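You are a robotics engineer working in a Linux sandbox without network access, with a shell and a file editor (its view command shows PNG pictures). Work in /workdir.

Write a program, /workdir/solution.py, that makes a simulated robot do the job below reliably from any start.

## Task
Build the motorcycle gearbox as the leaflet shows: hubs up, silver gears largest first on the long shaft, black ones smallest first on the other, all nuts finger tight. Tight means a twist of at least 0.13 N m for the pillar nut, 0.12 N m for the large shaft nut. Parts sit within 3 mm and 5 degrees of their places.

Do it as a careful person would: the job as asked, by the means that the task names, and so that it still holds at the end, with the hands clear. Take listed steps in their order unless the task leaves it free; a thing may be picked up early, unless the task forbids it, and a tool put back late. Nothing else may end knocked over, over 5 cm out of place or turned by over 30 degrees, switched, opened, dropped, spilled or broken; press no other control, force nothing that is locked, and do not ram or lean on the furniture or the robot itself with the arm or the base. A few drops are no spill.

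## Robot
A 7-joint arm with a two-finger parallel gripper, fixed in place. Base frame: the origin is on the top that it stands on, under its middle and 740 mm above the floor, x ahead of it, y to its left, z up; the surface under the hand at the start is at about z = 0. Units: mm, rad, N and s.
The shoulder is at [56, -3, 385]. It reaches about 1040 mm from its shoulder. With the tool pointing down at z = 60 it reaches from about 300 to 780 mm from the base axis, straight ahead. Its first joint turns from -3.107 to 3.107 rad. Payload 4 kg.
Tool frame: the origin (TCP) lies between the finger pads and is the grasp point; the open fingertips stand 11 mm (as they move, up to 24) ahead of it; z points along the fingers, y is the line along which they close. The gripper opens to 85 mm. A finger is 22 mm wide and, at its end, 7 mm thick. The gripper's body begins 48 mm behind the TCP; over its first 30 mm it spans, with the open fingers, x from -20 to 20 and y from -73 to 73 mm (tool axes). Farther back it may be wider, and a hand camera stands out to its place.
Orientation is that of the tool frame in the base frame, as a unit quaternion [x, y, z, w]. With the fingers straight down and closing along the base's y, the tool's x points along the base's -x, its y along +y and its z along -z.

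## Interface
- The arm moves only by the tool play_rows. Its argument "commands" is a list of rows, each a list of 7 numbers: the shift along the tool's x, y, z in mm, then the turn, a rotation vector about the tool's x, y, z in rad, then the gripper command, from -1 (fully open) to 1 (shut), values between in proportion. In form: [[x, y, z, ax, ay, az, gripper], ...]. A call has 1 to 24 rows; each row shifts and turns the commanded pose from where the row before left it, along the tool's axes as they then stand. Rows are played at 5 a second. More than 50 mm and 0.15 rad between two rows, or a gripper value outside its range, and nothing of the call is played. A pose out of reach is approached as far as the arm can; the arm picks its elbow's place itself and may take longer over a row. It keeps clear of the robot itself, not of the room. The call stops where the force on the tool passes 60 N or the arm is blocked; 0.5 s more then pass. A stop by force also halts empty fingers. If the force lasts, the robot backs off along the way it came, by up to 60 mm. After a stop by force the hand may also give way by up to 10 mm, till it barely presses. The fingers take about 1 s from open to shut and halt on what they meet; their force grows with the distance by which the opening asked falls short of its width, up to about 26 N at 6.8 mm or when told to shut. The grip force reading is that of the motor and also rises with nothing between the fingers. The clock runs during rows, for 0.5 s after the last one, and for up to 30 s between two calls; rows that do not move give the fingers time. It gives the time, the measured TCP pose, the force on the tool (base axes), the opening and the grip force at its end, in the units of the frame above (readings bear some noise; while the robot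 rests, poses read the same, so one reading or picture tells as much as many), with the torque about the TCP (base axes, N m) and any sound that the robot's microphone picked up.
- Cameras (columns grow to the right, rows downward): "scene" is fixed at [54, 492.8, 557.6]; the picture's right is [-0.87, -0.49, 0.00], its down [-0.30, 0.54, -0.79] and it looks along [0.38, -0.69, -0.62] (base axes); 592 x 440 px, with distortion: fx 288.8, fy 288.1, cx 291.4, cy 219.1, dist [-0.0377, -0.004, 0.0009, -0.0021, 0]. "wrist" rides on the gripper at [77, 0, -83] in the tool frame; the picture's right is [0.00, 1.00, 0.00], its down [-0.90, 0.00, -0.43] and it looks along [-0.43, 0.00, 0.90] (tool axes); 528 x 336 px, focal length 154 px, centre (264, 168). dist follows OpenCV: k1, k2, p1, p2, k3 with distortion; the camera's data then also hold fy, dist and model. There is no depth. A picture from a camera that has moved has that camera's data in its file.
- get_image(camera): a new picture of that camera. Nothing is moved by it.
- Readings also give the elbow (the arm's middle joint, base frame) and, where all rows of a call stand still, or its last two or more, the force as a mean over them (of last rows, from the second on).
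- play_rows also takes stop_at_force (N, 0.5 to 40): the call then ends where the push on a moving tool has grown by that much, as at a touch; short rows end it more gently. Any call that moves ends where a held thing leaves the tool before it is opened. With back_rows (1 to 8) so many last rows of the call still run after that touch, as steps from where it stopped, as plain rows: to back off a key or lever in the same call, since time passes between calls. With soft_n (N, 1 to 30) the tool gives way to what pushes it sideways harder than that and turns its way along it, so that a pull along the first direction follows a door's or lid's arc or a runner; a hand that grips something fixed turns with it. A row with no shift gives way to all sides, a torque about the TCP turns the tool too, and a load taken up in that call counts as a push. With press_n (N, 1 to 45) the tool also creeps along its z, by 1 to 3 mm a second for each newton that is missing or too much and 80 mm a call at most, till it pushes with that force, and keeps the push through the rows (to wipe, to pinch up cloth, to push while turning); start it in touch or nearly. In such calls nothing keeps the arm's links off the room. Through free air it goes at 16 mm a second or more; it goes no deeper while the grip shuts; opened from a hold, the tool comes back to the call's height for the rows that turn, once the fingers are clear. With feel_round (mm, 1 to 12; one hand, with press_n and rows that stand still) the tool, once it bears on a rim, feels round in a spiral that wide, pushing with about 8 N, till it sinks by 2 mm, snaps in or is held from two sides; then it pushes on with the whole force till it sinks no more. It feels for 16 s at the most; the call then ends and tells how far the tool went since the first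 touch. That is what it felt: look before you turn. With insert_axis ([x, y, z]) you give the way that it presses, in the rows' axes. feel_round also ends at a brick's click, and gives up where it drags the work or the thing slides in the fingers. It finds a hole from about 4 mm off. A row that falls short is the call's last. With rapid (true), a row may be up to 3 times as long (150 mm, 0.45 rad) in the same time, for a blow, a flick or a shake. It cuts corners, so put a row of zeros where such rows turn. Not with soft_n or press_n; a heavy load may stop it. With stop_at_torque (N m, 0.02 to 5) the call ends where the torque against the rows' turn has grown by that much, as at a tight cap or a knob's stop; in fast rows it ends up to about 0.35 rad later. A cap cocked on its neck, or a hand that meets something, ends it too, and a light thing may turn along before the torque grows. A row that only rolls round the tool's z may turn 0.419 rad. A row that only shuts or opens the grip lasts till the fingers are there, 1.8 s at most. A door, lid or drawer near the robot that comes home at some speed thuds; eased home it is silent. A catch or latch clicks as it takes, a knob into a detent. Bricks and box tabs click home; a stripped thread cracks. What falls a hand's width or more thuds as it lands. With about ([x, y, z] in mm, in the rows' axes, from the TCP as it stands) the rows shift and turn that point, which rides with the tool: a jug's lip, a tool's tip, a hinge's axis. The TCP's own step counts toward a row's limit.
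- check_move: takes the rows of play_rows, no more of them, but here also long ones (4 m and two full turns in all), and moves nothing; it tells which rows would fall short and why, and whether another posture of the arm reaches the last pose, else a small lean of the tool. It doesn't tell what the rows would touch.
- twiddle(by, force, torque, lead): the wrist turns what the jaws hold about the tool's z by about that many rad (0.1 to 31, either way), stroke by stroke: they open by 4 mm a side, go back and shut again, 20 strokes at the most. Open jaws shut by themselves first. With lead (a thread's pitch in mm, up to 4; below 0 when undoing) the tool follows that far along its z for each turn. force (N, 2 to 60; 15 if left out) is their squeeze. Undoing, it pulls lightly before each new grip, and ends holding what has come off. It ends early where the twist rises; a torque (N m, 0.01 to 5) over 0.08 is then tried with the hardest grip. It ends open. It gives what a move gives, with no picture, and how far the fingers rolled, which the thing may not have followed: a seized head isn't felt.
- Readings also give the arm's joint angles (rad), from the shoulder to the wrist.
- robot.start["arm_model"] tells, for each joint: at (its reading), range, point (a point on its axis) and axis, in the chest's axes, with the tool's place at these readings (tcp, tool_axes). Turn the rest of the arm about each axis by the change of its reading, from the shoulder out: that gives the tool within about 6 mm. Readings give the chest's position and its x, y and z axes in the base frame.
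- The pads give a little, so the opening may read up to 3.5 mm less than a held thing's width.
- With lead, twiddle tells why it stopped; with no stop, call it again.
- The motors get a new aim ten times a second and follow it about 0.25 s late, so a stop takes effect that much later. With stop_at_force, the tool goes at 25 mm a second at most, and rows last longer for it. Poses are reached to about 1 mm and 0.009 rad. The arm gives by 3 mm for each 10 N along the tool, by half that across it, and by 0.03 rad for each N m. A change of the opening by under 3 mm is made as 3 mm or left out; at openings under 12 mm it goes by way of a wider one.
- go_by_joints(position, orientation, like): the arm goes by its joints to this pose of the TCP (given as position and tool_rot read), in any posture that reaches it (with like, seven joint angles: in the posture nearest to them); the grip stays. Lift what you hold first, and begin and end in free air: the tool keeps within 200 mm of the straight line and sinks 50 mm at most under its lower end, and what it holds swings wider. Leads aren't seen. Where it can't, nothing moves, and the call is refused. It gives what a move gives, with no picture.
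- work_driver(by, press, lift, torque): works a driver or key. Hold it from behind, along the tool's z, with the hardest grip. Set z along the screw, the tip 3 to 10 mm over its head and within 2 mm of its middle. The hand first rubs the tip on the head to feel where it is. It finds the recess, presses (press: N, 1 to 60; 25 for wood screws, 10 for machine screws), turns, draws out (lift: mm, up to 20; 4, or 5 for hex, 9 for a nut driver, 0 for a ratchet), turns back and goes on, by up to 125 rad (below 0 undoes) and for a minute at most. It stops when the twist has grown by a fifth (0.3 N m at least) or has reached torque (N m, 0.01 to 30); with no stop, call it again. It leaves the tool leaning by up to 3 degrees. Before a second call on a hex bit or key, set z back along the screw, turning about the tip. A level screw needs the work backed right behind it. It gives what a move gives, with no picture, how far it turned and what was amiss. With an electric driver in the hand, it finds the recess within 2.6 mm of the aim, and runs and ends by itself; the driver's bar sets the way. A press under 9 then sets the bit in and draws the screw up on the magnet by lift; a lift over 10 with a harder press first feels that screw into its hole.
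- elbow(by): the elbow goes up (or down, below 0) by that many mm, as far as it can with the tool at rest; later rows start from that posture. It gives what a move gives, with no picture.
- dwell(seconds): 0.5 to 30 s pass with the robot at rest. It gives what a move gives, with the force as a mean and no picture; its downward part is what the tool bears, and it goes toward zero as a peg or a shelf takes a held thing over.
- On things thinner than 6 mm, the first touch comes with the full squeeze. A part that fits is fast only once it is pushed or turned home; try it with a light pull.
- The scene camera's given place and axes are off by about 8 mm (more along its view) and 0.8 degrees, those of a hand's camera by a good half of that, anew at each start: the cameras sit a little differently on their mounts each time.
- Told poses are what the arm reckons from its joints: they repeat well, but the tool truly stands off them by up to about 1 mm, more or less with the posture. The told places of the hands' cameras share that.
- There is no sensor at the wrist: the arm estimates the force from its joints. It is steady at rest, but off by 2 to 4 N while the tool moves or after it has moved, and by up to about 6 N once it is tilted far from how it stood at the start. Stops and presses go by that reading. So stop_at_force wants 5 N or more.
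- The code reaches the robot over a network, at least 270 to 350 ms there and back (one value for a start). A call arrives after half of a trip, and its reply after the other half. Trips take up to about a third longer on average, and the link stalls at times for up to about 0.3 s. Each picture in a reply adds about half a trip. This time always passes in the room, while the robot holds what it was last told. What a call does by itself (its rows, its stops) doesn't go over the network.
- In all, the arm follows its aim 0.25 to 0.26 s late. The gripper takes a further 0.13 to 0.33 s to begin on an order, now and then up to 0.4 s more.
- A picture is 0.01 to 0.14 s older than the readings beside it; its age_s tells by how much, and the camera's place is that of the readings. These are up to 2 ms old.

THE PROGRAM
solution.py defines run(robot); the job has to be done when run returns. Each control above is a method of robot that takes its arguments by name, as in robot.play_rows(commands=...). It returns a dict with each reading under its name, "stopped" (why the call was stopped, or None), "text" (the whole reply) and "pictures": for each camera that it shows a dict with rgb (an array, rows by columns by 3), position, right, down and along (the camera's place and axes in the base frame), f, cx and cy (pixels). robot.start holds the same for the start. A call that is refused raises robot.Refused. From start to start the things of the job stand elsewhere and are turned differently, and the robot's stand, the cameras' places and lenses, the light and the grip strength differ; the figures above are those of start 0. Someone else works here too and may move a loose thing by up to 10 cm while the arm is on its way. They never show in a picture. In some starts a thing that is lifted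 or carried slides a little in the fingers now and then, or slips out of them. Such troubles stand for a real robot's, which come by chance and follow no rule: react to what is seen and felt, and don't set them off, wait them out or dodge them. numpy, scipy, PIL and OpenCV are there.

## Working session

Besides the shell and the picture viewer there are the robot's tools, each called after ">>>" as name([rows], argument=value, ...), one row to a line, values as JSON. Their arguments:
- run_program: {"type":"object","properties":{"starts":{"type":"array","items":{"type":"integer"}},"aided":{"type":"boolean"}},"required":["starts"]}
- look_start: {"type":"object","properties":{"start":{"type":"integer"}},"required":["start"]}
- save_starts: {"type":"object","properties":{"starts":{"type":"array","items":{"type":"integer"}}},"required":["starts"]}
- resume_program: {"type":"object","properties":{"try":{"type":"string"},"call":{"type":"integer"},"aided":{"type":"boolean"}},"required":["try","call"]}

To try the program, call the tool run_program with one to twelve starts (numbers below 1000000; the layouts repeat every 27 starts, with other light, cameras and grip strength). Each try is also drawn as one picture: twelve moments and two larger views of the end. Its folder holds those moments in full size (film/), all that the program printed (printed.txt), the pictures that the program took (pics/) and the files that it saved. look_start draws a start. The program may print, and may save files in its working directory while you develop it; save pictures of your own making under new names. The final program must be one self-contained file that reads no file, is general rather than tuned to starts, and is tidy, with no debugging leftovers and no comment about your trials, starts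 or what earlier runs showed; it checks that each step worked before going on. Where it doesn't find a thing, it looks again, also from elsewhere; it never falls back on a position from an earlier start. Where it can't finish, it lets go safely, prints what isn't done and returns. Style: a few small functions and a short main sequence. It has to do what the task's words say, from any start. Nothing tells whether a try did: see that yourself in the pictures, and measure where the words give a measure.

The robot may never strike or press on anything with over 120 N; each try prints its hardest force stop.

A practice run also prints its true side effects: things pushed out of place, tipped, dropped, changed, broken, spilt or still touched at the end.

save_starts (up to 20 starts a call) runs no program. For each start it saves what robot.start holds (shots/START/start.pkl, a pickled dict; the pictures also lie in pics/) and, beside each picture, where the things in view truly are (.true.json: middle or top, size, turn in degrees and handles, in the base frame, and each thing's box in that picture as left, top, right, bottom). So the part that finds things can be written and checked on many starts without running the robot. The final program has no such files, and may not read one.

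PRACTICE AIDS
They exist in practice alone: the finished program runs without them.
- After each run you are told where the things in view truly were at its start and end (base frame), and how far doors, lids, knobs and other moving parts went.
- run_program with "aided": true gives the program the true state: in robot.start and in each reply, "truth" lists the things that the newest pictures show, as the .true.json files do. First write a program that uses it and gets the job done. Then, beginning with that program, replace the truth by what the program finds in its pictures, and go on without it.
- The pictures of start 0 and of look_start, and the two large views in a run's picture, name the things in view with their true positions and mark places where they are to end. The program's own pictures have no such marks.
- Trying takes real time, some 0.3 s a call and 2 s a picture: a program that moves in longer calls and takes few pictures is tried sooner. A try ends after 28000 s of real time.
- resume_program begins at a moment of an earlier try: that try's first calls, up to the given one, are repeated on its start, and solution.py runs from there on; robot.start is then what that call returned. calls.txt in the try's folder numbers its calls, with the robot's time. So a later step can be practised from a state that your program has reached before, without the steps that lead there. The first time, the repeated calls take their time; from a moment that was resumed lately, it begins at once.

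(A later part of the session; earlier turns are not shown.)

```bash
cd /workdir; cat tmp/build.sh; cat src/a_arm.py src/b_view.py
```

```text
#!/bin/bash
cd /workdir; cat src/[a-f]_*.py > tmp/core.py
if [ "$1" = final ]; then cp tmp/core.py solution.py; else cat tmp/core.py tmp/dbg.py $1 > solution.py; fi
python -m py_compile solution.py && wc -l solution.py
from collections import namedtuple
from contextlib import suppress
from itertools import product

import cv2
import numpy as np
from scipy import ndimage
from scipy.optimize import least_squares, linear_sum_assignment
from scipy.sparse.csgraph import dijkstra
from scipy.spatial.distance import cdist
from scipy.spatial.transform import Rotation

UP = np.array([0., 0., 1.])


class Trouble(Exception):
    """A setback that is worth another try."""


class Stuck(Exception):
    """The job can't go on."""


# ---------------------------------------------------------------- the arm

SHOULDER = np.array([60., 0., 385.])
UPPER_ARM, FOREARM, HAND = 420.8, 314.4, 309.6
SPAN = (248., 728.)         # usable distances from shoulder to wrist
JOINT_LIMITS = np.array([3., 2., 1., 2.6, 2.8, 1.95, 2.9])
TIP = 24.                   # nearly shut fingertips stand this far ahead of the TCP
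CAMERA = np.array([77., 0., -83.])


def turn(axes, *angles):
    """Rotation matrices from intrinsic Euler angles, which may be arrays."""
    angles = np.stack(np.broadcast_arrays(*angles), -1)
    matrices = Rotation.from_euler(axes, angles.reshape(-1, len(axes))).as_matrix()
    return matrices.reshape(angles.shape[:-1] + (3, 3))


def level(heading):
    return np.stack([np.cos(heading), np.sin(heading), np.zeros_like(heading)], -1)


def tool_axes(heading, lean):
    """The tool pointing down with its camera toward `heading`, and leaning that way by `lean`."""
    return turn('ZXY', heading, np.pi, lean)


def apart(a, b):
    """Distance on the level."""
    return np.linalg.norm(a[..., :2] - b[..., :2], axis=-1)


def azimuth(point):
    return np.arctan2(point[..., 1] - SHOULDER[1], point[..., 0] - SHOULDER[0])


def between(a, b):
    """The angle between two headings."""
    return abs((a - b + np.pi) % (2 * np.pi) - np.pi)


def posture(p, R):
    """Elbow-up joint angles for tool poses, and the reach to spare (mm, below 0: none)."""
    wrist = p - HAND * R[..., 2] - SHOULDER
    span = np.linalg.norm(wrist, axis=-1)
    bend = np.arccos((np.clip(span, *SPAN) ** 2 - UPPER_ARM ** 2 - FOREARM ** 2) / (2 * UPPER_ARM * FOREARM))
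    swing = azimuth(wrist + SHOULDER)
    pitch = np.arccos(wrist[..., 2] / span) - np.arctan2(FOREARM * np.sin(bend), UPPER_ARM + FOREARM * np.cos(bend))
    M = turn('ZY', swing, pitch + bend).swapaxes(-1, -2) @ R * [-1, -1, 1]
    side = np.where(M[..., 0, 2] < 0, -1, 1)
    q5 = -np.arctan2(side * M[..., 1, 2], side * M[..., 0, 2])
    q6 = side * np.arccos(np.clip(M[..., 2, 2], -1, 1))
    q7 = -np.arctan2(side * M[..., 2, 1], -side * M[..., 2, 0])
    spare = np.min([span - SPAN[0], SPAN[1] - span, 100 * (1.95 - abs(q6)), 100 * (2.9 - abs(q7))], 0)
    return np.stack([swing, pitch, 0 * swing, bend, q5, q6, q7], -1), spare


def wrist_like(q, other):
    """Of the two ways in which the wrist gives the same pose, the one nearer to other joint angles."""
    flipped = q * [1, 1, 1, 1, 1, -1, 1] - np.pi * np.sign(q) * [0, 0, 0, 0, 1, 0, 1]
    return min(q, flipped, key=lambda way: abs(way - other).sum())


def pose_at(q):
    """Tool position, tool axes and elbow for joint angles."""
    upper = turn('ZYZ', q[..., 0], q[..., 1], -q[..., 2])
    fore = upper @ turn('YZ', q[..., 3], -q[..., 4])
    R = fore @ turn('YZ', q[..., 5], np.pi - q[..., 6])
    elbow = SHOULDER + UPPER_ARM * upper[..., 2]
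    return elbow + FOREARM * fore[..., 2] + HAND * R[..., 2], R, elbow


class Arm:
    """The robot's controls in the base frame. Keeps the commanded pose (p, R), which rows start from."""

    def __init__(self, robot):
        self.robot, self.now, self.opening = robot, robot.start, 85.
        self.p, self.R = self.measured()

    def measured(self):
        return np.array(self.now['position']), Rotation.from_quat(self.now['tool_rot']).as_matrix()

    def joints(self):
        return np.array(self.now['joint angles'])

    def width(self):
        return self.now['gripper_width']

    def arrived(self, p, R):
        """Note where a call meant to end; False if it ended elsewhere."""
        at, axes = self.measured()
        miss = max(np.linalg.norm(at - p), 30 * np.linalg.norm(axes - R))
        there = miss < 8 and not self.now['stopped'] and 'out of reach' not in self.now['text']
        self.p, self.R = (p, R) if there else (at, axes)
        return there or (miss < 5 and not self.now['stopped'])

    def play(self, rows, **options):
        self.now = self.robot.play_rows(commands=[[*map(float, row), 1 - self.opening / 42.5] for row in rows], **options)

    def follow(self, poses, **options):
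        """Move through the poses in rows; False if the arm fell short."""
        rows, ends, p, R = [], [], self.p, self.R
        for goal, axes in poses:
            spin = Rotation.from_matrix(R.T @ axes).as_rotvec()
            count = int(max(np.linalg.norm(goal - p) / 45, np.linalg.norm(spin) / .145)) + 1
            for end in np.linspace(p, goal, count + 1)[1:]:
                rows.append([*R.T @ (end - p), *spin / count])
                p, R = end, R @ Rotation.from_rotvec(spin / count).as_matrix()
                ends.append((p, R))
        for first in range(0, len(rows), 24):
            self.play(rows[first:first + 24], **options)
            if not self.arrived(*ends[first:first + 24][-1]):
                return False
        return True

    def line(self, goal, **options):
        return self.follow([(goal, self.R)], **options)

    def twist(self, centre, angle, **options):
        """Turn about the upright through `centre`; the angle really made."""
        p, R = self.p, self.R
        turns = turn('Z', np.linspace(0, angle, int(abs(angle) / .14) + 2)[1:])
        self.follow([(centre + Z @ (p - centre), Z @ R) for Z in turns], **options)
        return angle / 2 + Rotation.from_matrix(self.R @ (turn('Z', angle / 2) @ R).T).as_rotvec()[2]

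    def feel(self, reach, force):
        """Press down lightly and feel round for the hole."""
        self.play(np.zeros((2, 6)), press_n=force, feel_round=reach, insert_axis=(-self.R[2]).tolist())
        self.p, self.R = self.measured()

    def jaws(self, opening):
        self.opening = min(float(opening), 85.)
        self.follow([(self.p, self.R)])

    def by_joints(self, q):
        p, R, _ = pose_at(q)
        self.now = self.robot.go_by_joints(position=p.tolist(), like=q.tolist(),
                                           orientation=Rotation.from_matrix(R).as_quat().tolist())
        return self.arrived(p, R)

    def swing(self, q):
        """Go to these joint angles in nearly straight stretches, so that the robot takes no way of its own;
        by rows where its own body keeps it from going by its joints. False if the arm fell short."""
        way = pose_at(np.linspace(self.joints(), q, 9))[0]
        bow = np.linalg.norm((way - np.linspace(way[0], way[-1], 9)) * [1, 1, 4], axis=1).max()
        with suppress(self.robot.Refused):
            there = all(map(self.by_joints, np.linspace(self.joints(), q, int(np.sqrt(bow / 100)) + 2)[1:]))
            if there or "robot's body" not in self.now['text']:
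                return there
        p, R, _ = pose_at(np.linspace(wrist_like(posture(self.p, self.R)[0], self.joints()), q, 400))
        turns = Rotation.from_matrix(R[:-1].swapaxes(1, 2) @ R[1:]).magnitude()
        rows = np.maximum(np.linalg.norm(np.diff(p, axis=0), axis=1) / 40, turns / .12).cumsum()
        return self.follow((p[i], R[i]) for i in np.r_[np.searchsorted(rows, np.arange(1, rows[-1])), -1])


# ---------------------------------------------------------------- pictures

class View:
    """A picture of the hand camera, sorted into bench and things.
    `mount` corrects the camera's place by a shift (mm) and a turn (mrad) in its own axes."""

    def __init__(self, picture, mount):
        self.f = picture['f']
        self.K = np.array([[self.f, 0, picture['cx'] - .5], [0, self.f, picture['cy'] - .5], [0, 0, 1]])
        axes = np.array([picture['right'], picture['down'], picture['along']]).T
        self.origin = picture['position'] + axes @ mount[:3]
        self.axes = axes @ Rotation.from_rotvec(mount[3:] / 1000).as_matrix()
        self.rgb = picture['rgb'].astype('f4')
        log = np.log(cv2.GaussianBlur(self.rgb, (0, 0), .7) + 4)
        tint = log[..., 1:2] - log[..., ::2]
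        green = np.median(tint[(tint > .05).all(-1)], 0)
        for _ in range(3):
            green = np.median(tint[np.linalg.norm(tint - green, axis=-1) < .1], 0)
        self.tint, self.light = tint - green, np.log(self.rgb.mean(-1) + 4)
        self.bench = np.linalg.norm(self.tint, axis=-1) < .11
        for _ in range(2):
            weight = self.bench.astype('f4') + 1e-4
            self.tone = self.light - cv2.GaussianBlur(self.light * weight, (0, 0), 12) / cv2.GaussianBlur(weight, (0, 0), 12)
            self.bench &= self.tone > -.5
        self.red = (self.tint[..., 0] < -.45) & (self.tint[..., 1] < 0)
        self.blue = (self.tint[..., 0] > .1) & (self.tint[..., 1] < -.3)
        self.wood = ndimage.binary_opening((self.tint[..., 0] < -.42) & (self.tint[..., 1] > .12), np.ones((7, 7)))
        rows, columns = np.indices(self.bench.shape)
        self.fingers = (rows > 178) & (abs(columns - self.K[0, 2]) < rows - 125)

    def project(self, points):
        pixels = (points - self.origin) @ self.axes @ self.K.T
        return pixels[..., :2] / pixels[..., 2:]

    def sample(self, image, points):
        pixels = self.project(points)
        return ndimage.map_coordinates(image, [pixels[..., 1], pixels[..., 0]], order=int(image.dtype != bool))

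    def ground(self, pixels, z=0.):
        """Where the rays through these pixels meet the level z."""
        rays = (pixels - self.K[:2, 2]) / self.K.diagonal()[:2] @ self.axes[:, :2].T + self.axes[:, 2]
        return self.origin + rays * (z - self.origin[2]) / np.minimum(rays[..., 2:], -1e-3)

    def flatten(self, image, z, corner, cell, shape):
        """The image as it falls on the level z; rows run along x, columns along y."""
        grid = np.c_[[0, cell, 0], [cell, 0, 0], np.r_[corner, z] - self.origin]
        return cv2.warpPerspective(image, self.K @ self.axes.T @ grid, shape[::-1],
                                   flags=cv2.INTER_LINEAR | cv2.WARP_INVERSE_MAP)

    def within(self, reach):
        """The pixels that meet the bench's level this near to the camera."""
        return np.linalg.norm(self.ground(np.dstack(np.indices(self.bench.shape)[::-1])) - self.origin, axis=-1) < reach
```

```bash
cd /workdir; cat src/c_parts.py src/d_space.py
```

```text
# ---------------------------------------------------------------- the parts

def circle(count):
    return level(np.linspace(0, 2 * np.pi, count, endpoint=False))


def stack(*discs):
    return [(0, 0, z, radius) for z, radius in discs]


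class Kind:
    """A part. Its shape is the hull of level discs (x, y, z, radius). It is gripped across `width` by jaws
    opened `play` wider, with the fingertips no lower than `floor` and `beyond` its middle."""

    def __init__(self, name, discs, colour, width, floor, teeth=0, beyond=0, play=12):
        self.name, self.discs, self.colour, self.teeth = name, np.array(discs, float), colour, teeth
        self.width, self.gape, self.floor, self.beyond = width, width + play, floor, beyond
        self.radius = np.max(np.hypot(*self.discs[:, :2].T) + self.discs[:, 3])
        self.height = self.discs[:, 2].max()
        points = self.discs[:, None, :3] + self.discs[:, None, 3:] * np.vstack([COMPASS, COMPASS[::2] / 2])
        self.points = points.reshape(-1, 3)[np.unique(points.reshape(-1, 3) // 4, axis=0, return_index=True)[1]]

    def balls(self, foot, yaw):
        return np.c_[foot + self.points @ turn('Z', yaw).T, np.full(len(self.points), .5)]

    def upturned(self):
        """The same part lying on its hub, to be gripped by the rim."""
        discs = self.discs * [1, 1, -1, 1] + [0, 0, self.height, 0]
        return Kind(self.name, discs.clip(0, [0, 0, self.height, 99]), self.colour, 2 * self.radius, 2.5, beyond=6)

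    def tumbled(self):
        """The same part lying any way, to be gripped wherever the jaws meet it."""
        return Kind(self.name, self.discs, self.colour, 10, 3, play=np.clip(2 * self.radius + 8, 35, 75))


def gear(name, teeth, colour, shadow):
    hub = min(13, teeth - 3)
    return Kind(name, stack((-shadow, teeth + 1), (10, teeth + 1), (18, hub)), colour, 2 * hub, 10.8, teeth)


COMPASS = circle(24)
# Colours: brightness, green over red, green over blue, all set against the bench; then the edge's blur (px).
SILVER, STEEL, BLACK = (.68, -.2, -.14, -.1), (.15, -.21, -.14, .1), (-.58, -.19, -.12, -.45)
BRASS, RED, BLUE, POLISHED = (.38, -.34, .25, 1.2), (.47, -.48, -.09, .3), (.3, .22, -.62, .5), (.9, -.19, -.14, -.6)
SILVER_GEARS = [gear(f'{size} silver gear', teeth, SILVER, -1)
                for size, teeth in (('largest', 30), ('large', 26), ('small', 22), ('smallest', 18))]
BLACK_GEARS = [gear(f'{size} black gear', teeth, BLACK, teeth / 8)
               for size, teeth in (('smallest', 12), ('small', 16), ('large', 20), ('largest', 24))]
SPROCKET = Kind('front sprocket', stack((0, 29.5), (4.5, 29.5), (16, 13)), STEEL, 26, 9, 14)
BEARING = Kind('shaft bearing', stack((3.5, 16), (9, 16)), RED, 32, 2)
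PILLAR_NUT = Kind('pillar nut', stack((-2, 10), (11, 9)), BRASS, 17, 3)
SHAFT_NUT = Kind('large shaft nut', stack((-2.5, 13), (11, 12)), BLACK, 22, 3)
BRIDGE = Kind('bearing bridge', [(x, 0, z, np.interp(abs(x), [21, 70], [22.5, 14])) for x in range(-70, 71, 7) for z in (0, 12)],
              BLUE, 45, 2.5)
SLEEVE = Kind('pillar sleeve', stack(*((z, 9.5) for z in np.linspace(0, 76, 9))), POLISHED, 19, 52)
LYING = Kind('pillar sleeve', [(x, 9.5 * y, 9.5 + 9.5 * z, 0) for x in np.linspace(-38, 38, 9) for y, z, _ in circle(12)],
             POLISHED, 19, 2, beyond=-12)
ENDWAYS = Kind('pillar sleeve', LYING.discs, POLISHED, 76, 7)     # a lying sleeve, gripped by its ends
ASKEW = Kind('bearing bridge', BRIDGE.discs, BLUE, 45, 2.5, play=35)     # the bridge, gripped at a slant
ROUND = [*SILVER_GEARS, *BLACK_GEARS, SPROCKET, BEARING, PILLAR_NUT, SHAFT_NUT]


def fit_outline(view, pixels, free, kind):
    """Lay a kind's shape over the free sides of a patch: its foot, its yaw, and how far size and shape are off (px)."""
    support = (view.ground(cv2.convexHull(pixels)[:, 0]) @ COMPASS.T).max(0)
    foot, yaw = 2 * support @ COMPASS / len(COMPASS), np.angle(support @ (COMPASS @ [1, 1j, 0]) ** 2) / 2
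    scale = view.origin[2] / (view.origin[2] - kind.discs[:, 2:3])
    for _ in range(4):
        arms = kind.discs[:, :2] @ level(yaw + np.array([0, np.pi / 2]))
        reach = (view.origin + (foot + arms - view.origin) * scale) @ COMPASS.T + kind.discs[:, 3:] * scale
        outer, misses = reach.argmax(0), support - reach.max(0)
        slopes = scale[outer] * np.c_[COMPASS[:, :2], np.cross(arms[outer], COMPASS)[:, 2], np.ones(len(COMPASS))]
        step = np.linalg.lstsq(slopes[free], misses[free], rcond=None)[0]
        foot, yaw = foot + [*step[:2], 0], yaw + step[2]
    pixel = np.linalg.norm(foot - view.origin) / view.f
    return foot, yaw, step[3] / pixel, np.std((misses - slopes @ step)[free]) / pixel


def toothing(view, foot, kind):
    """How plainly the rim shows just this kind's number of teeth."""
    rim = foot + 7 * UP + np.array([(kind.radius - inset) * circle(128) for inset in (0, 1, 2)])
    power = abs(np.fft.rfft(view.sample(view.light, rim).mean(0))) ** 2
    return np.clip(np.sqrt(power[kind.teeth] / (np.delete(power, kind.teeth)[8:33].mean() + 1e-6)) - 2, 0, 4)


def guess_patch(view, pixels, free, kinds, slack=1):
    """What a patch could be, by colour, size, shape and teeth: {kind: (score, foot, yaw)}."""
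    tone, tint = view.tone[pixels[:, 1], pixels[:, 0]], view.tint[pixels[:, 1], pixels[:, 0]]
    colour = np.array([np.percentile(tone, 85), max(np.percentile(tint[:, 0], 10), -.5), np.median(tint[:, 1])])
    guesses = {}
    for kind in kinds:
        score = 14 - np.sum(((colour - kind.colour[:3]) / [.27, .08, .08] / slack) ** 2)
        if score > 0:
            foot, yaw, size, shape = fit_outline(view, pixels, free, kind)
            score -= (((size - kind.colour[3]) / .55) ** 2 + (shape / .5) ** 2) / slack ** 2
        if score > 0:
            guesses[kind] = free.mean() * (score + (2 * toothing(view, foot, kind) if kind.teeth else 0)), foot, yaw
    return guesses


def patches(view, mask, kinds, slack):
    """Guesses for each patch of the mask that is wholly in view."""
    inside = ndimage.binary_erosion(view.within(750))
    labels, _ = ndimage.label(mask, np.ones((3, 3)))
    for label, box in enumerate(ndimage.find_objects(labels), 1):
        pixels = np.argwhere(labels[box] == label) + [box[0].start, box[1].start]
        if len(pixels) > 15 and inside[tuple(pixels.T)].all():
            yield guess_patch(view, pixels[:, ::-1].astype('i4'), np.ones(len(COMPASS), bool), kinds, slack)


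def bulges(view, mask):
    """Guesses for each round stretch of the mask that touches something else."""
    cell, corner = 1.5, view.origin[:2] - 300
    gaps, _ = ndimage.label(view.flatten((~mask).astype('u1'), 6, corner, cell, (400, 400)))
    depth = cell * ndimage.distance_transform_edt((gaps == 0) | (np.bincount(gaps.ravel())[gaps] < 200))
    pixels = np.argwhere(mask)[:, ::-1].astype('i4')
    points = view.ground(pixels, 6)
    for peak in np.argwhere((depth == ndimage.maximum_filter(depth, 9)) & (depth > 8) & (depth < 36)):
        middle, bound = np.r_[corner + cell * peak, 6], 1.2 * depth[tuple(peak)]
        ring = middle + (bound + 4) * COMPASS
        free = ndimage.minimum_filter(view.sample(view.bench, ring), 3, mode='wrap')
        if .5 <= free.mean() < 1 and view.sample(~view.fingers, ring).all():
            yield guess_patch(view, pixels[apart(points, middle) < bound + 2], free,
                              [kind for kind in ROUND if kind.radius < bound])


def outlined_parts(view):
    plain = ~view.bench & ~ndimage.binary_dilation(ndimage.binary_opening(view.blue) | view.wood, iterations=2)
    bright = ndimage.binary_opening(plain & (view.tone > .1) & (view.tint[..., 0] > -.33) & (view.tint[..., 1] < 0))
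    return [*patches(view, plain, ROUND, 1), *bulges(view, plain & (view.tone < .1)), *bulges(view, plain),
            *patches(view, view.blue, [BRIDGE], 2), *patches(view, bright, [LYING], 2)]


def standing_sleeves(view):
    """A standing sleeve mirrors the bench: all that shows is the ring of its top, round a dark bore."""
    cell = max(view.origin[2] - SLEEVE.height, 150) / 280
    corner = view.origin[:2] - 250 * cell
    clear = ndimage.binary_erosion(view.within(600) & ~view.fingers, iterations=6).astype('u1')
    light, clear = (view.flatten(image, SLEEVE.height, corner, cell, (501, 501)) for image in (view.light, clear))
    light, bore = (cv2.GaussianBlur(light, (0, 0), blur / cell) for blur in (.8, 1.7))
    ring, outside = (np.array([cv2.warpAffine(light, np.c_[np.eye(2), way[:2] * radius / cell], light.shape)
                               for way in circle(12)]) for radius in (7.7, 12.5))
    rim = (ring - outside).mean(0)
    match = np.minimum(np.sort(ring, 0)[1] - bore, 3 * rim) * clear
    window = np.argwhere(np.ones((2 * int(3 / cell) + 1,) * 2)) - int(3 / cell)
    for peak in np.argwhere((match > .3) & (match == ndimage.maximum_filter(match, int(20 / cell)))):
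        near = np.clip(peak + window, 0, 500)
        weights = np.maximum(rim[tuple(near.T)] - .8 * rim[tuple(near.T)].max(), 0)
        foot = np.r_[corner + cell * weights @ near / weights.sum(), 0]
        green = view.sample(view.bench, foot + SLEEVE.height * UP + 16 * COMPASS).mean()
        yield {SLEEVE: (min(15 * match[tuple(peak)], 12) * np.clip(2 * green - .4, .1, 1), foot, 0.)}


Sighting = namedtuple('Sighting', 'origin axes guesses')


class Spot:
    """A place on the bench where something has been seen, and what it may be."""

    def __init__(self, family):
        self.family, self.scores, self.sightings = family, {}, []
        self.kind = self.foot = self.yaw = None

    def add(self, view, guesses):
        trust = .1 if SLEEVE in guesses and not self.sightings else 1
        self.sightings.append(Sighting(view.origin, view.axes, guesses))
        for kind, (score, foot, _) in guesses.items():
            nearness = 300 / max(np.linalg.norm(foot - view.origin), 200)
            self.scores[kind] = self.scores.get(kind, 0) + trust * score * nearness ** 2
        self.settle(max(self.scores, key=self.scores.get))

    def settle(self, kind):
        """Take it for this kind, and place it by the latest sighting from close above, else by the best."""
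        origins, feet, yaws = map(np.array, zip(*((origin, *guesses[kind][1:])
                                                  for origin, _, guesses in self.sightings[::-1] if kind in guesses)))
        best = (np.maximum(origins[:, 2], 290) + 3 * np.maximum(apart(feet, origins) - .7 * origins[:, 2], 0)).argmin()
        if kind is SLEEVE:  # it may stand on something flat
            rays = feet + kind.height * UP - origins
            tries = [feet + rays * rise / rays[:, 2:] for rise in (0, 6, 12)]
            feet = min(tries, key=lambda hits: abs(hits - np.median(hits, 0)).mean() + hits[0, 2] / 50)
        self.kind, self.foot, self.yaw = kind, feet[best], yaws[best]

    def score(self):
        return self.scores[self.kind]

    def balls(self):
        return self.kind.balls(self.foot, self.yaw)

    def seen_in(self, view):
        return self.sightings[-1].origin is view.origin

    def doubt(self, factor):
        self.scores = {kind: factor * score for kind, score in self.scores.items()}

    def check(self, view):
        """Doubt the spot if a picture that should show it doesn't; False if it shows bare bench there."""
        probes = self.foot + self.kind.height * UP + np.vstack([r * circle(8) for r in np.linspace(3, .8 * self.kind.radius, 4)])
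        ray = probes.mean(0) - view.origin
        if self.seen_in(view) or ray @ view.axes[:, 2] < 50 or np.linalg.norm(ray) > 600:
            return True
        if view.sample(~view.fingers, probes).all() and ray[2] < -.8 * max(np.linalg.norm(ray), 120):
            self.doubt(1 - .3 * min(300 / np.linalg.norm(ray), 1) ** 2)
        return not view.sample(view.bench, probes).all()


def track(spots, view):
    """The spots, brought up to date with a picture."""
    found = filter(None, (*outlined_parts(view), *standing_sleeves(view)))
    for guesses in sorted(found, key=lambda guesses: -max(guess[0] for guess in guesses.values())):
        kind = max(guesses, key=lambda kind: guesses[kind][0])
        family, foot = ROUND if kind in ROUND else kind, guesses[kind][1]
        same = [spot for spot in spots if spot.family is family and apart(spot.foot, foot) < 15]
        behind = view.ground(view.project(foot + kind.height * UP), 14)
        rival = max((spot.score() for spot in spots if spot.family is ROUND and apart(spot.foot, behind) < 12), default=0)
        if not from_plate(foot) or kind in (SLEEVE, LYING) and rival > max([8, *map(Spot.score, same)]):
            continue
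        if not any(spot.seen_in(view) for spot in same) and not (kind is LYING and view.sample(view.fingers, foot[None])):
            spots = [spot for spot in spots if spot not in same] + [max(same, key=Spot.score, default=Spot(family))]
            spots[-1].add(view, guesses)
    return [spot for spot in spots if spot.check(view)]


def identify(spots, wanted):
    """Share the spots out among the wanted kinds; None where no spot fits."""
    forms = [[LYING if kind is SLEEVE and spot.family is LYING else kind for spot in spots] for kind in wanted]
    scores = np.array([[spot.scores.get(form, 0) for form, spot in zip(row, spots)] + [3.5] * len(wanted) for row in forms])
    found = [None] * len(wanted)
    for row, column in zip(*linear_sum_assignment(np.log(scores + 1), maximize=True)) if wanted else ():
        if column < len(spots):
            found[row] = spots[column]
            found[row].settle(forms[row][column])
    return found


def mount_error(spots):
    """The further correction of the hand camera's mount that makes all sightings of each part agree best."""
    sightings = [(index, origin, axes, (guesses[spot.kind][1] + 6 * UP - origin) @ axes) for index, spot in enumerate(spots)
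                 for origin, axes, guesses in spot.sightings if spot.kind in guesses and spot.kind in ROUND]
    if not sightings:
        raise Trouble('no parts are in sight')
    part, origins, axes, rays = map(np.array, zip(*sightings))
    weights = 1 / (.3 + (np.linalg.norm(rays, axis=1, keepdims=True) / 400) ** 2)
    share = np.equal.outer(part, part) * weights.T ** 2

    def misses(error):
        starts = origins + axes @ error[:3]
        ways = np.einsum('nij,nj->ni', axes, Rotation.from_rotvec(error[3:] / 1000).apply(rays))
        hits = (starts + ways * (6 - starts[:, 2:]) / ways[:, 2:])[:, :2]
        return np.r_[(weights * (hits - share @ hits / share.sum(1, keepdims=True))).ravel(), error / 10]
    return least_squares(misses, np.zeros(6), loss='soft_l1', f_scale=.7).x


def locate_base(views, rough):
    """The middle of the red plate and the heading from there to the long shaft; None if it isn't there."""
    corner, red, bench = rough[:2] - 200, 1e-6, 1e-6
    for view in views:
        weight = (300 / np.linalg.norm(view.origin - rough)) ** 4 * view.within(650)
        reds, greens = ([view.flatten((mask * weight).astype('f4'), z, corner, 1, (400, 400)) for z in (0, 6)]
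                        for mask in (view.red, view.bench))
        red, bench = red + np.minimum(*reds), bench + np.maximum(*greens)
    edges = np.r_[np.linspace(-110, 110, 45) + 55j, 117 + 1j * np.linspace(-50, 50, 21)]
    outward = np.where(edges.real < 117, 1j, 1)
    edges, outward = np.r_[edges, -edges], np.r_[outward, -outward]

    def best_match(angle):
        """How well an outline at this angle can have bench outside and red inside (up to 2), and the pose."""
        kernel = np.zeros((281, 281))
        for side in 1, -1:
            places = (edges + 3 * side * outward) * np.exp(1j * angle) + 140.5 + 140.5j
            kernel[places.real.astype(int), places.imag.astype(int)] = side / len(edges)
        match = cv2.filter2D((bench - red) / (bench + red + .05), -1, kernel, borderType=cv2.BORDER_CONSTANT)
        return match.max(), *np.unravel_index(match.argmax(), match.shape), angle

    def read(image, pose, offsets):
        places = pose[0] + 1j * pose[1] + offsets * np.exp(1j * pose[2])
        return ndimage.map_coordinates(image, [places.real, places.imag], order=1)

    match, *pose = max(map(best_match, np.radians(range(0, 180, 2))))
    share = ndimage.gaussian_filter(bench / (red + bench), 1.5)
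    fit = least_squares(lambda pose: read(share, pose, edges + pose[3] * outward) - .5, [*pose, 1],
                        x_scale=[1, 1, .01, 1], loss='soft_l1', f_scale=.1)
    if match < 1.3 or np.median(abs(fit.fun)) > .2 or abs(fit.x[3]) > 3:
        return None
    flanks = (np.arange(25, 55) + np.array([[44j], [-44j]])).ravel()  # the casting is wider by the long shaft
    return np.r_[corner + fit.x[:2], 0], fit.x[2] + np.pi * (read(red, fit.x, flanks).sum() > read(red, fit.x, -flanks).sum())

# ---------------------------------------------------------------- keeping clear

def tip_ahead(opening):
    return np.interp(opening, [26, 45, 62, 85], [TIP, 21.8, 18.3, 11])


def hand_boxes(shut, wide):
    """The hand, with the jaws anywhere between two openings, as rounded boxes (low, high, radius; mirrored in y)."""
    tip, inner, outer = tip_ahead(shut), shut / 2, wide / 2
    return [((-11, inner, tip - 38), (11, outer + 7, tip), 0),
            ((-16, inner + 2, -80), (16, min(outer + 29, 71), tip - 40), 3),
            ((-18, -40, -80), (18, 40, -50), 2),
            ((-14, -14, -325), (14, 14, -105), 32),
            ((-57, -20, -120), (-33, 20, -80), 4),
            ((66, -15, -115), (100, 15, -80), 6),
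            ((35, -46, -162), (80, 46, -140), 6)]


def clearance(balls, boxes, p, R, elbow):
    """For each pose, the least gap from the hand and forearm to the bench and the balls (x, y, z, radius)."""
    spread = np.linalg.norm(p - p.mean(0), axis=1).max()
    balls = balls[np.linalg.norm(balls[:, :3] - p.mean(0), axis=1) < spread + 500]
    gaps = []
    for p, R, elbow in zip(p, R, elbow):
        local = (balls[:, :3] - p) @ R
        wrist, fore = np.array([0, 0, -HAND]), (elbow - p) @ R + [0, 0, HAND]
        along = np.clip((local - wrist) @ fore / FOREARM ** 2, 0, 1)
        beside = np.linalg.norm(local - wrist - along[:, None] * fore, axis=1) - balls[:, 3] - 55
        gap = np.min(beside[balls[:, 2] < 300], initial=99)
        local[:, 1] = abs(local[:, 1])
        near = (abs(local[:, 0]) < 170) & (local[:, 1] < 130) & (local[:, 2] < 130)
        local, radii = local[near], balls[near, 3]
        for index, (low, high, radius) in enumerate(boxes):
            outside = np.maximum(low - local, local - high)
            distance = np.linalg.norm(np.maximum(outside, 0), axis=1) + np.minimum(outside.max(1), 0)
            gap = np.min(distance - radii - radius, initial=gap)
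            if index:
                gap = min(gap, p[2] + np.minimum(R[2] * low, R[2] * high).sum() - radius)
        gaps.append(gap)
    return np.array(gaps)


def column(x, y, low, top, radius):
    """An upright post as a row of balls."""
    return [(x, y, z, radius) for z in np.linspace(low, top - .7 * radius, int(1.5 * (top - low) / radius))]


def slab(low, high, top, radius):
    """A level plate between two corners as a layer of balls."""
    xs, ys = (np.linspace(a + radius, b - radius, int((b - a) / (radius + 3))) for a, b in zip(low, high))
    return [(x, y, top - radius, radius) for x in xs for y in ys]


PLATE = np.array([[-87, -130], [122, 215]])     # the corners of the raised plate that bears the arm
STAND = np.array(column(-55, 165, 100, 1000, 35) + column(60, 0, 100, 440, 55) + slab(PLATE[0] - 8, PLATE[1] + 8, 108, 10)
                 + [(x, y, 30, 30) for x, y, _ in 95 * COMPASS])


def from_plate(point):
    return apart(point, point[:2].clip(*PLATE))


class Space:
    """The room over the bench: a cell counts as solid until the bench has been seen through it."""
    CELL, CORNER, SHAPE = 8., np.array([-700., -1000.]), (226, 251)
    LEVELS = np.arange(4., 280., CELL)

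    def __init__(self):
        self.solid = np.ones((len(self.LEVELS), *self.SHAPE), bool)
        self.places = self.CORNER + self.CELL * np.dstack(np.indices(self.SHAPE))
        self.green, self.red, self.inland = np.zeros((3, *self.SHAPE))
        self.covered = np.zeros(self.SHAPE)     # in how many near looks since the bench last showed there
        self.seen_from = np.full(self.SHAPE, np.inf)
        self.walls = np.zeros((0, 3))

    def carve(self, view):
        def flat(mask, z=0.):
            return view.flatten(mask.astype('u1'), z, self.CORNER, self.CELL, self.SHAPE) > 0
        seen, away = flat(view.within(800) & ~view.fingers), apart(self.places, view.origin)
        self.green += seen * np.where(flat(view.bench), 1, -1) / (away + 100)
        self.red += seen * np.where(flat(view.red), 1, -1) / (away + 100)
        self.seen_from[seen] = np.minimum(self.seen_from, away)[seen]
        through = ndimage.binary_erosion(view.bench & view.within(900), np.ones((5, 5)))
        self.covered = (self.covered + (seen & (away < 300) & ~flat(view.bench, 6))) * ~flat(through, 6)
        for solid, z in zip(self.solid, self.LEVELS[self.LEVELS < view.origin[2] - 30]):
            solid &= ~flat(through, z)
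        self.outline(np.argwhere(ndimage.binary_opening(self.green > 0, iterations=4)))

    def outline(self, cells):
        """How far each place lies inside the bench's outline; a wall may stand at each edge far from the robot."""
        if len(cells):
            hull = cv2.convexHull(cells.astype('i4'))[:, 0]
            inside = cv2.fillConvexPoly(np.zeros(self.SHAPE, 'u1'), hull[:, ::-1].copy(), 1)
            self.inland = self.CELL * ndimage.distance_transform_edt(inside)
            outward = (np.roll(hull, -1, 0) - hull)[:, ::-1] * [1, -1]
            outward = outward / np.linalg.norm(outward, axis=1, keepdims=True)
            reach = np.sum(outward * (self.CORNER + self.CELL * hull - SHOULDER[:2]), 1)
            self.walls = np.c_[outward, reach][reach > 430]

    def wall_gaps(self, p, R):
        points = np.array([p, p + R @ CAMERA, p - HAND * R[..., 2]])[..., :2] - SHOULDER[:2]
        return np.min(np.min(self.walls[:, 2] - points @ self.walls[:, :2].T, -1, initial=999) - [[55], [35], [55]], 0)

    def under(self, balls, margin=15):
        """The places under and just round these balls."""
        mask = np.zeros(self.SHAPE, 'u1')
        for row, place, size in np.unique(np.round(np.c_[balls[:, :2] - self.CORNER, balls[:, 3] + margin] / self.CELL), axis=0):
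            cv2.circle(mask, (int(place), int(row)), int(size), 1, -1)
        return mask > 0

    def clutter(self, known):
        """The surface of whatever else stands on the bench, overhanging by 45 degrees at most, as balls."""
        solid = self.solid & ~self.under(known)
        solid[0] &= self.inland > 40
        solid &= self.inland > 0
        for below, layer in zip(solid, solid[1:]):
            layer &= ndimage.maximum_filter(below, 3)
        height, row, place = np.nonzero(solid & ~ndimage.binary_erosion(solid))
        return np.c_[self.places[row, place], self.LEVELS[height], np.full(len(height), 3.)]

    def newcomer(self, known, looks):
        """The middle of the largest unknown small thing that so many looks have shown on once bare bench, or None."""
        bare = ~self.solid[self.LEVELS < 120].any(0) & (self.inland > 20)
        labels, count = ndimage.label(bare & (self.covered >= looks) & ~self.under(known, 3))
        things = [self.places[labels == label] for label in range(1, count + 1)]
        things = [cells for cells in things if 2 < len(cells) < 70]
        return np.r_[max(things, key=len).mean(0), 0] if things else None

    def next_look(self, near, height, allowed):
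        """The middle of a stretch of bench not yet seen well from this height, or None."""
        away = apart(self.places, SHOULDER)
        unseen = (self.inland > 60) & (self.seen_from > height / 2) & (away > 130) & (away < 1000)
        allowed = allowed & (self.inland > 120) & (away > 260) & (away < 900) & (abs(azimuth(self.places)) < 2.1)
        gain = ndimage.gaussian_filter(unseen * 1., height / 38) * allowed
        return self.best(gain / (400 + apart(self.places, near))) if gain.max() > .12 else None

    def reddest(self):
        return self.best(ndimage.gaussian_filter(1. * (self.red > 0) * (self.inland > 60), 13))

    def best(self, worth):
        return np.r_[self.places.reshape(-1, 2)[worth.argmax()], 0]
```

```bash
cd /workdir; cat src/e_worker.py
```

```text
# ---------------------------------------------------------------- looking and getting about

class Scout(Arm):
    """The arm with its hand camera and what it has found out about the bench."""

    def __init__(self, robot, wanted):
        super().__init__(robot)
        self.wanted = wanted        # the kinds still to be fitted, the next one first
        self.fixed = STAND          # balls of all that stays where it is
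        self.load = []              # the box round what the hand holds
        self.pictures, self.mount = [], np.zeros(6)
        self.space, self.spots = Space(), []

    def parts(self):
        return identify(self.spots, self.wanted)

    def candidates(self):
        """The spots taken for the next kind."""
        return [spot for kind, spot in zip(self.wanted, self.parts()) if spot and kind is self.wanted[0]]

    def known(self, but=None):
        return np.vstack([self.fixed, *(spot.balls() for spot in self.parts() if spot and spot is not but)])

    def obstacles(self, but=None):
        return np.vstack([self.known(but), self.space.clutter(self.known())])

    def gaps(self, balls, boxes, p, R):
        """For each pose, the least of what the arm has to spare in reach and in room (mm)."""
        p, R = np.array(p), np.broadcast_to(R, (len(p), 3, 3))
        q, spare = posture(p, R)
        gaps = np.minimum(self.space.wall_gaps(p, R), np.where(spare < 0, spare - 50, spare + 2))
        able = spare >= 0
        if able.any():
            gaps[able] = np.minimum(gaps[able], clearance(balls, boxes, *pose_at(q[able])))
        return gaps

    def vias(self, balls, boxes, p, R, q):
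        """Joint angles that lead up from one end of a route by the roomiest steps, with the tool as it is and upright."""
        upright, steps = tool_axes(np.arctan2(R[0, 1], -R[1, 1]), 0.), np.vstack([0 * UP, 35 * circle(8)]) + 50 * UP
        for _ in range(7):
            tries = np.minimum(p + steps, [np.inf, np.inf, 400])
            awkward = np.linalg.norm(steps, axis=1) / 4 + abs(apart(tries, SHOULDER) - 480) / 10
            p = tries[np.argmax(np.minimum(self.gaps(balls, boxes, tries, R), 35) - awkward)]
            yield from np.clip([wrist_like(posture(p, R)[0], q), posture(p, upright)[0]], -JOINT_LIMITS, JOINT_LIMITS)

    def route(self, p, R):
        """The shortest chain of joint angles to a pose that keeps clear of things, and the more so away from its ends."""
        def room(q):
            path = pose_at(q)
            return path[0], np.c_[clearance(balls, boxes, *path), self.space.wall_gaps(*path[:2]), path[0][:, 2] - 95]

        balls, boxes = self.obstacles(), hand_boxes(0, self.opening) + self.load
        start, goal = self.joints(), posture(p, R)[0]
        stops = np.array([start, goal, *self.vias(balls, boxes, self.p, self.R, start), *self.vias(balls, boxes, p, R, goal)])
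        ends, end_gaps = room(stops[:2])
        costs, checked = 1 + cdist(stops, stops), set()
        while True:
            onward, chain = dijkstra(costs, indices=1, return_predecessors=True)[1], [0]
            while chain[-1] != 1:
                chain.append(onward[chain[-1]])
            legs = set(zip(chain, chain[1:])) - checked
            if not legs:
                return stops[chain[1:]]
            a, b = min(legs, key=min)
            places, gaps = room(np.linspace(stops[a], stops[b], int(16 * costs[a, b]) - 12))
            wanted = np.min(end_gaps - 4 + cdist(places, ends)[..., None] / 8, axis=1, initial=25)
            lacks = np.maximum([wanted - gaps, np.minimum(wanted, 0) - gaps], 0)
            costs[a, b] = costs[b, a] = costs[a, b] + np.sum(lacks[0] ** 2 / 80 + 3 * lacks[1])
            checked |= {(a, b), (b, a)}

    def travel(self, p, R):
        if not all(map(self.swing, self.route(p, R))):
            raise Trouble('a move was cut short')

    def take_in(self, picture):
        view = View(picture, self.mount)
        self.space.carve(view)
        self.spots = track(self.spots, view)
        return view

    def look(self):
        self.pictures.append(self.robot.get_image(camera='wrist')['pictures']['wrist'])
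        return self.take_in(self.pictures[-1])

    def look_at(self, target, nearest, swivel=0.):
        """Take a picture from as straight above and as near as can be; None if there is no such pose."""
        swivels, lean, distance = (values.ravel() for values in np.meshgrid(
            np.radians(np.arange(-150, 181, 30)), np.radians([-30, -20, -10, 0, 15, 30, 45, 60]),
            nearest + np.array([0, 40, 90, 150, 230])))
        R = tool_axes(azimuth(target) + swivel + swivels, lean)
        aside = np.clip(lean, -.14, .26)
        p = target - np.einsum('nij,nj->ni', R, CAMERA + distance[:, None] * turn('Y', -aside)[..., 2])
        q, spare = posture(p, R)
        awkward = 2 * abs(q[:, 4]) + 20 * np.maximum(q[:, 0] - 1.3, 0) + 20 * np.maximum(-q[:, 1], 0)
        cost = 10 * abs(lean) + 30 * abs(lean - aside) + 3 * abs(swivels) + distance / 20 + awkward
        balls, boxes = self.obstacles(), hand_boxes(0, self.opening)
        for i in np.argsort(cost):
            if spare[i] > 0 and self.gaps(balls, boxes, p[i:i + 1], R[i])[0] > 15:
                self.travel(p[i], R[i])
                return self.look()
        return None

    def sweep(self, height, swivel=0., enough=lambda: False):
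        """Look over the bench, beginning near the hand."""
        allowed = True
        self.space.seen_from[:] = np.inf
        while not enough() and (place := self.space.next_look(self.p, height, allowed)) is not None:
            allowed = allowed & (apart(self.space.places, place) > 100)
            self.look_at(place, height, swivel)

    def look_round(self, place):
        """Look from high up at the room all round a place, since what hasn't been seen counts as solid."""
        for way in circle(6):
            self.look_at(place + 100 * way, 400)

    def calibrate(self):
        """Correct the camera's mount, and go through all pictures again."""
        self.mount = self.mount + mount_error(filter(None, self.parts()))
        self.space, self.spots = Space(), []
        for picture in self.pictures:
            self.take_in(picture)

    def confirm(self, spot, swivel, aside=0):
        """Take a close look at a spot, from above or from somewhat aside; whether it shows."""
        aim = spot.foot + aside * level(azimuth(spot.foot) + swivel)
        view = self.look_at(aim, 170 + spot.kind.radius + spot.kind.height, swivel)
        if not (view and spot.seen_in(view)):
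            spot.doubt(.5)
        return view and spot.seen_in(view)

    def study(self):
        """Map the bench and the parts; the middle of the gearbox's base and its heading."""
        self.look()
        self.sweep(420)
        rough = self.space.reddest()
        for offset, swivel, distance in ((-100j, -1.6, 330), (0, -1.6, 280), (70, 0, 300), (-70, 0, 330),
                                         (0, 1.6, 280), (100j, 1.6, 330)):
            self.look_at(rough + abs(offset) * level(azimuth(rough) + np.angle(offset)), distance, swivel)
        self.calibrate()
        base = locate_base((View(picture, self.mount) for picture in self.pictures), rough)
        if not base:
            raise Trouble('the base is not in sight')
        return base

    def take_stock(self):
        """Look for missing parts and check the doubtful ones, so that none is in the way unawares."""
        for swivel in 0, 1.2, -1.2:
            self.sweep(320, swivel, lambda: all(self.parts()))
            for spot in filter(None, self.parts()):
                if spot.score() < 15:
                    self.confirm(spot, swivel)

    def find(self):
        """The spot of the next part, fresh from a close look; None if it doesn't show."""
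        for swivel, aside in (0, 0), (0, 70), (1.2, 70), (-1.2, 70), (.6, 0), (-.6, -70):
            self.sweep(320, swivel, self.candidates)
            spot = max(self.candidates(), key=lambda spot: (spot.kind.height, spot.score()), default=None)
            if not spot:
                break
            if self.confirm(spot, swivel, aside) and spot in self.candidates():
                return spot
        return None

    def find_tumbled(self):
        """Take for the next part whatever has newly come to lie on the bench."""
        for swivel in 0, 1.6, -1.6, .8, -.8:
            if (place := self.space.newcomer(self.known(), 2)) is not None:
                self.look_at(place, 230, swivel)
        view, place = self.look(), self.space.newcomer(self.known(), 5)
        if place is None:
            raise Trouble(f'the {self.wanted[0].name} is not in sight')
        self.spots.append(Spot(ROUND))
        self.spots[-1].add(view, {self.wanted[0]: (12, place, 0.)})
        return self.spots[-1]
```

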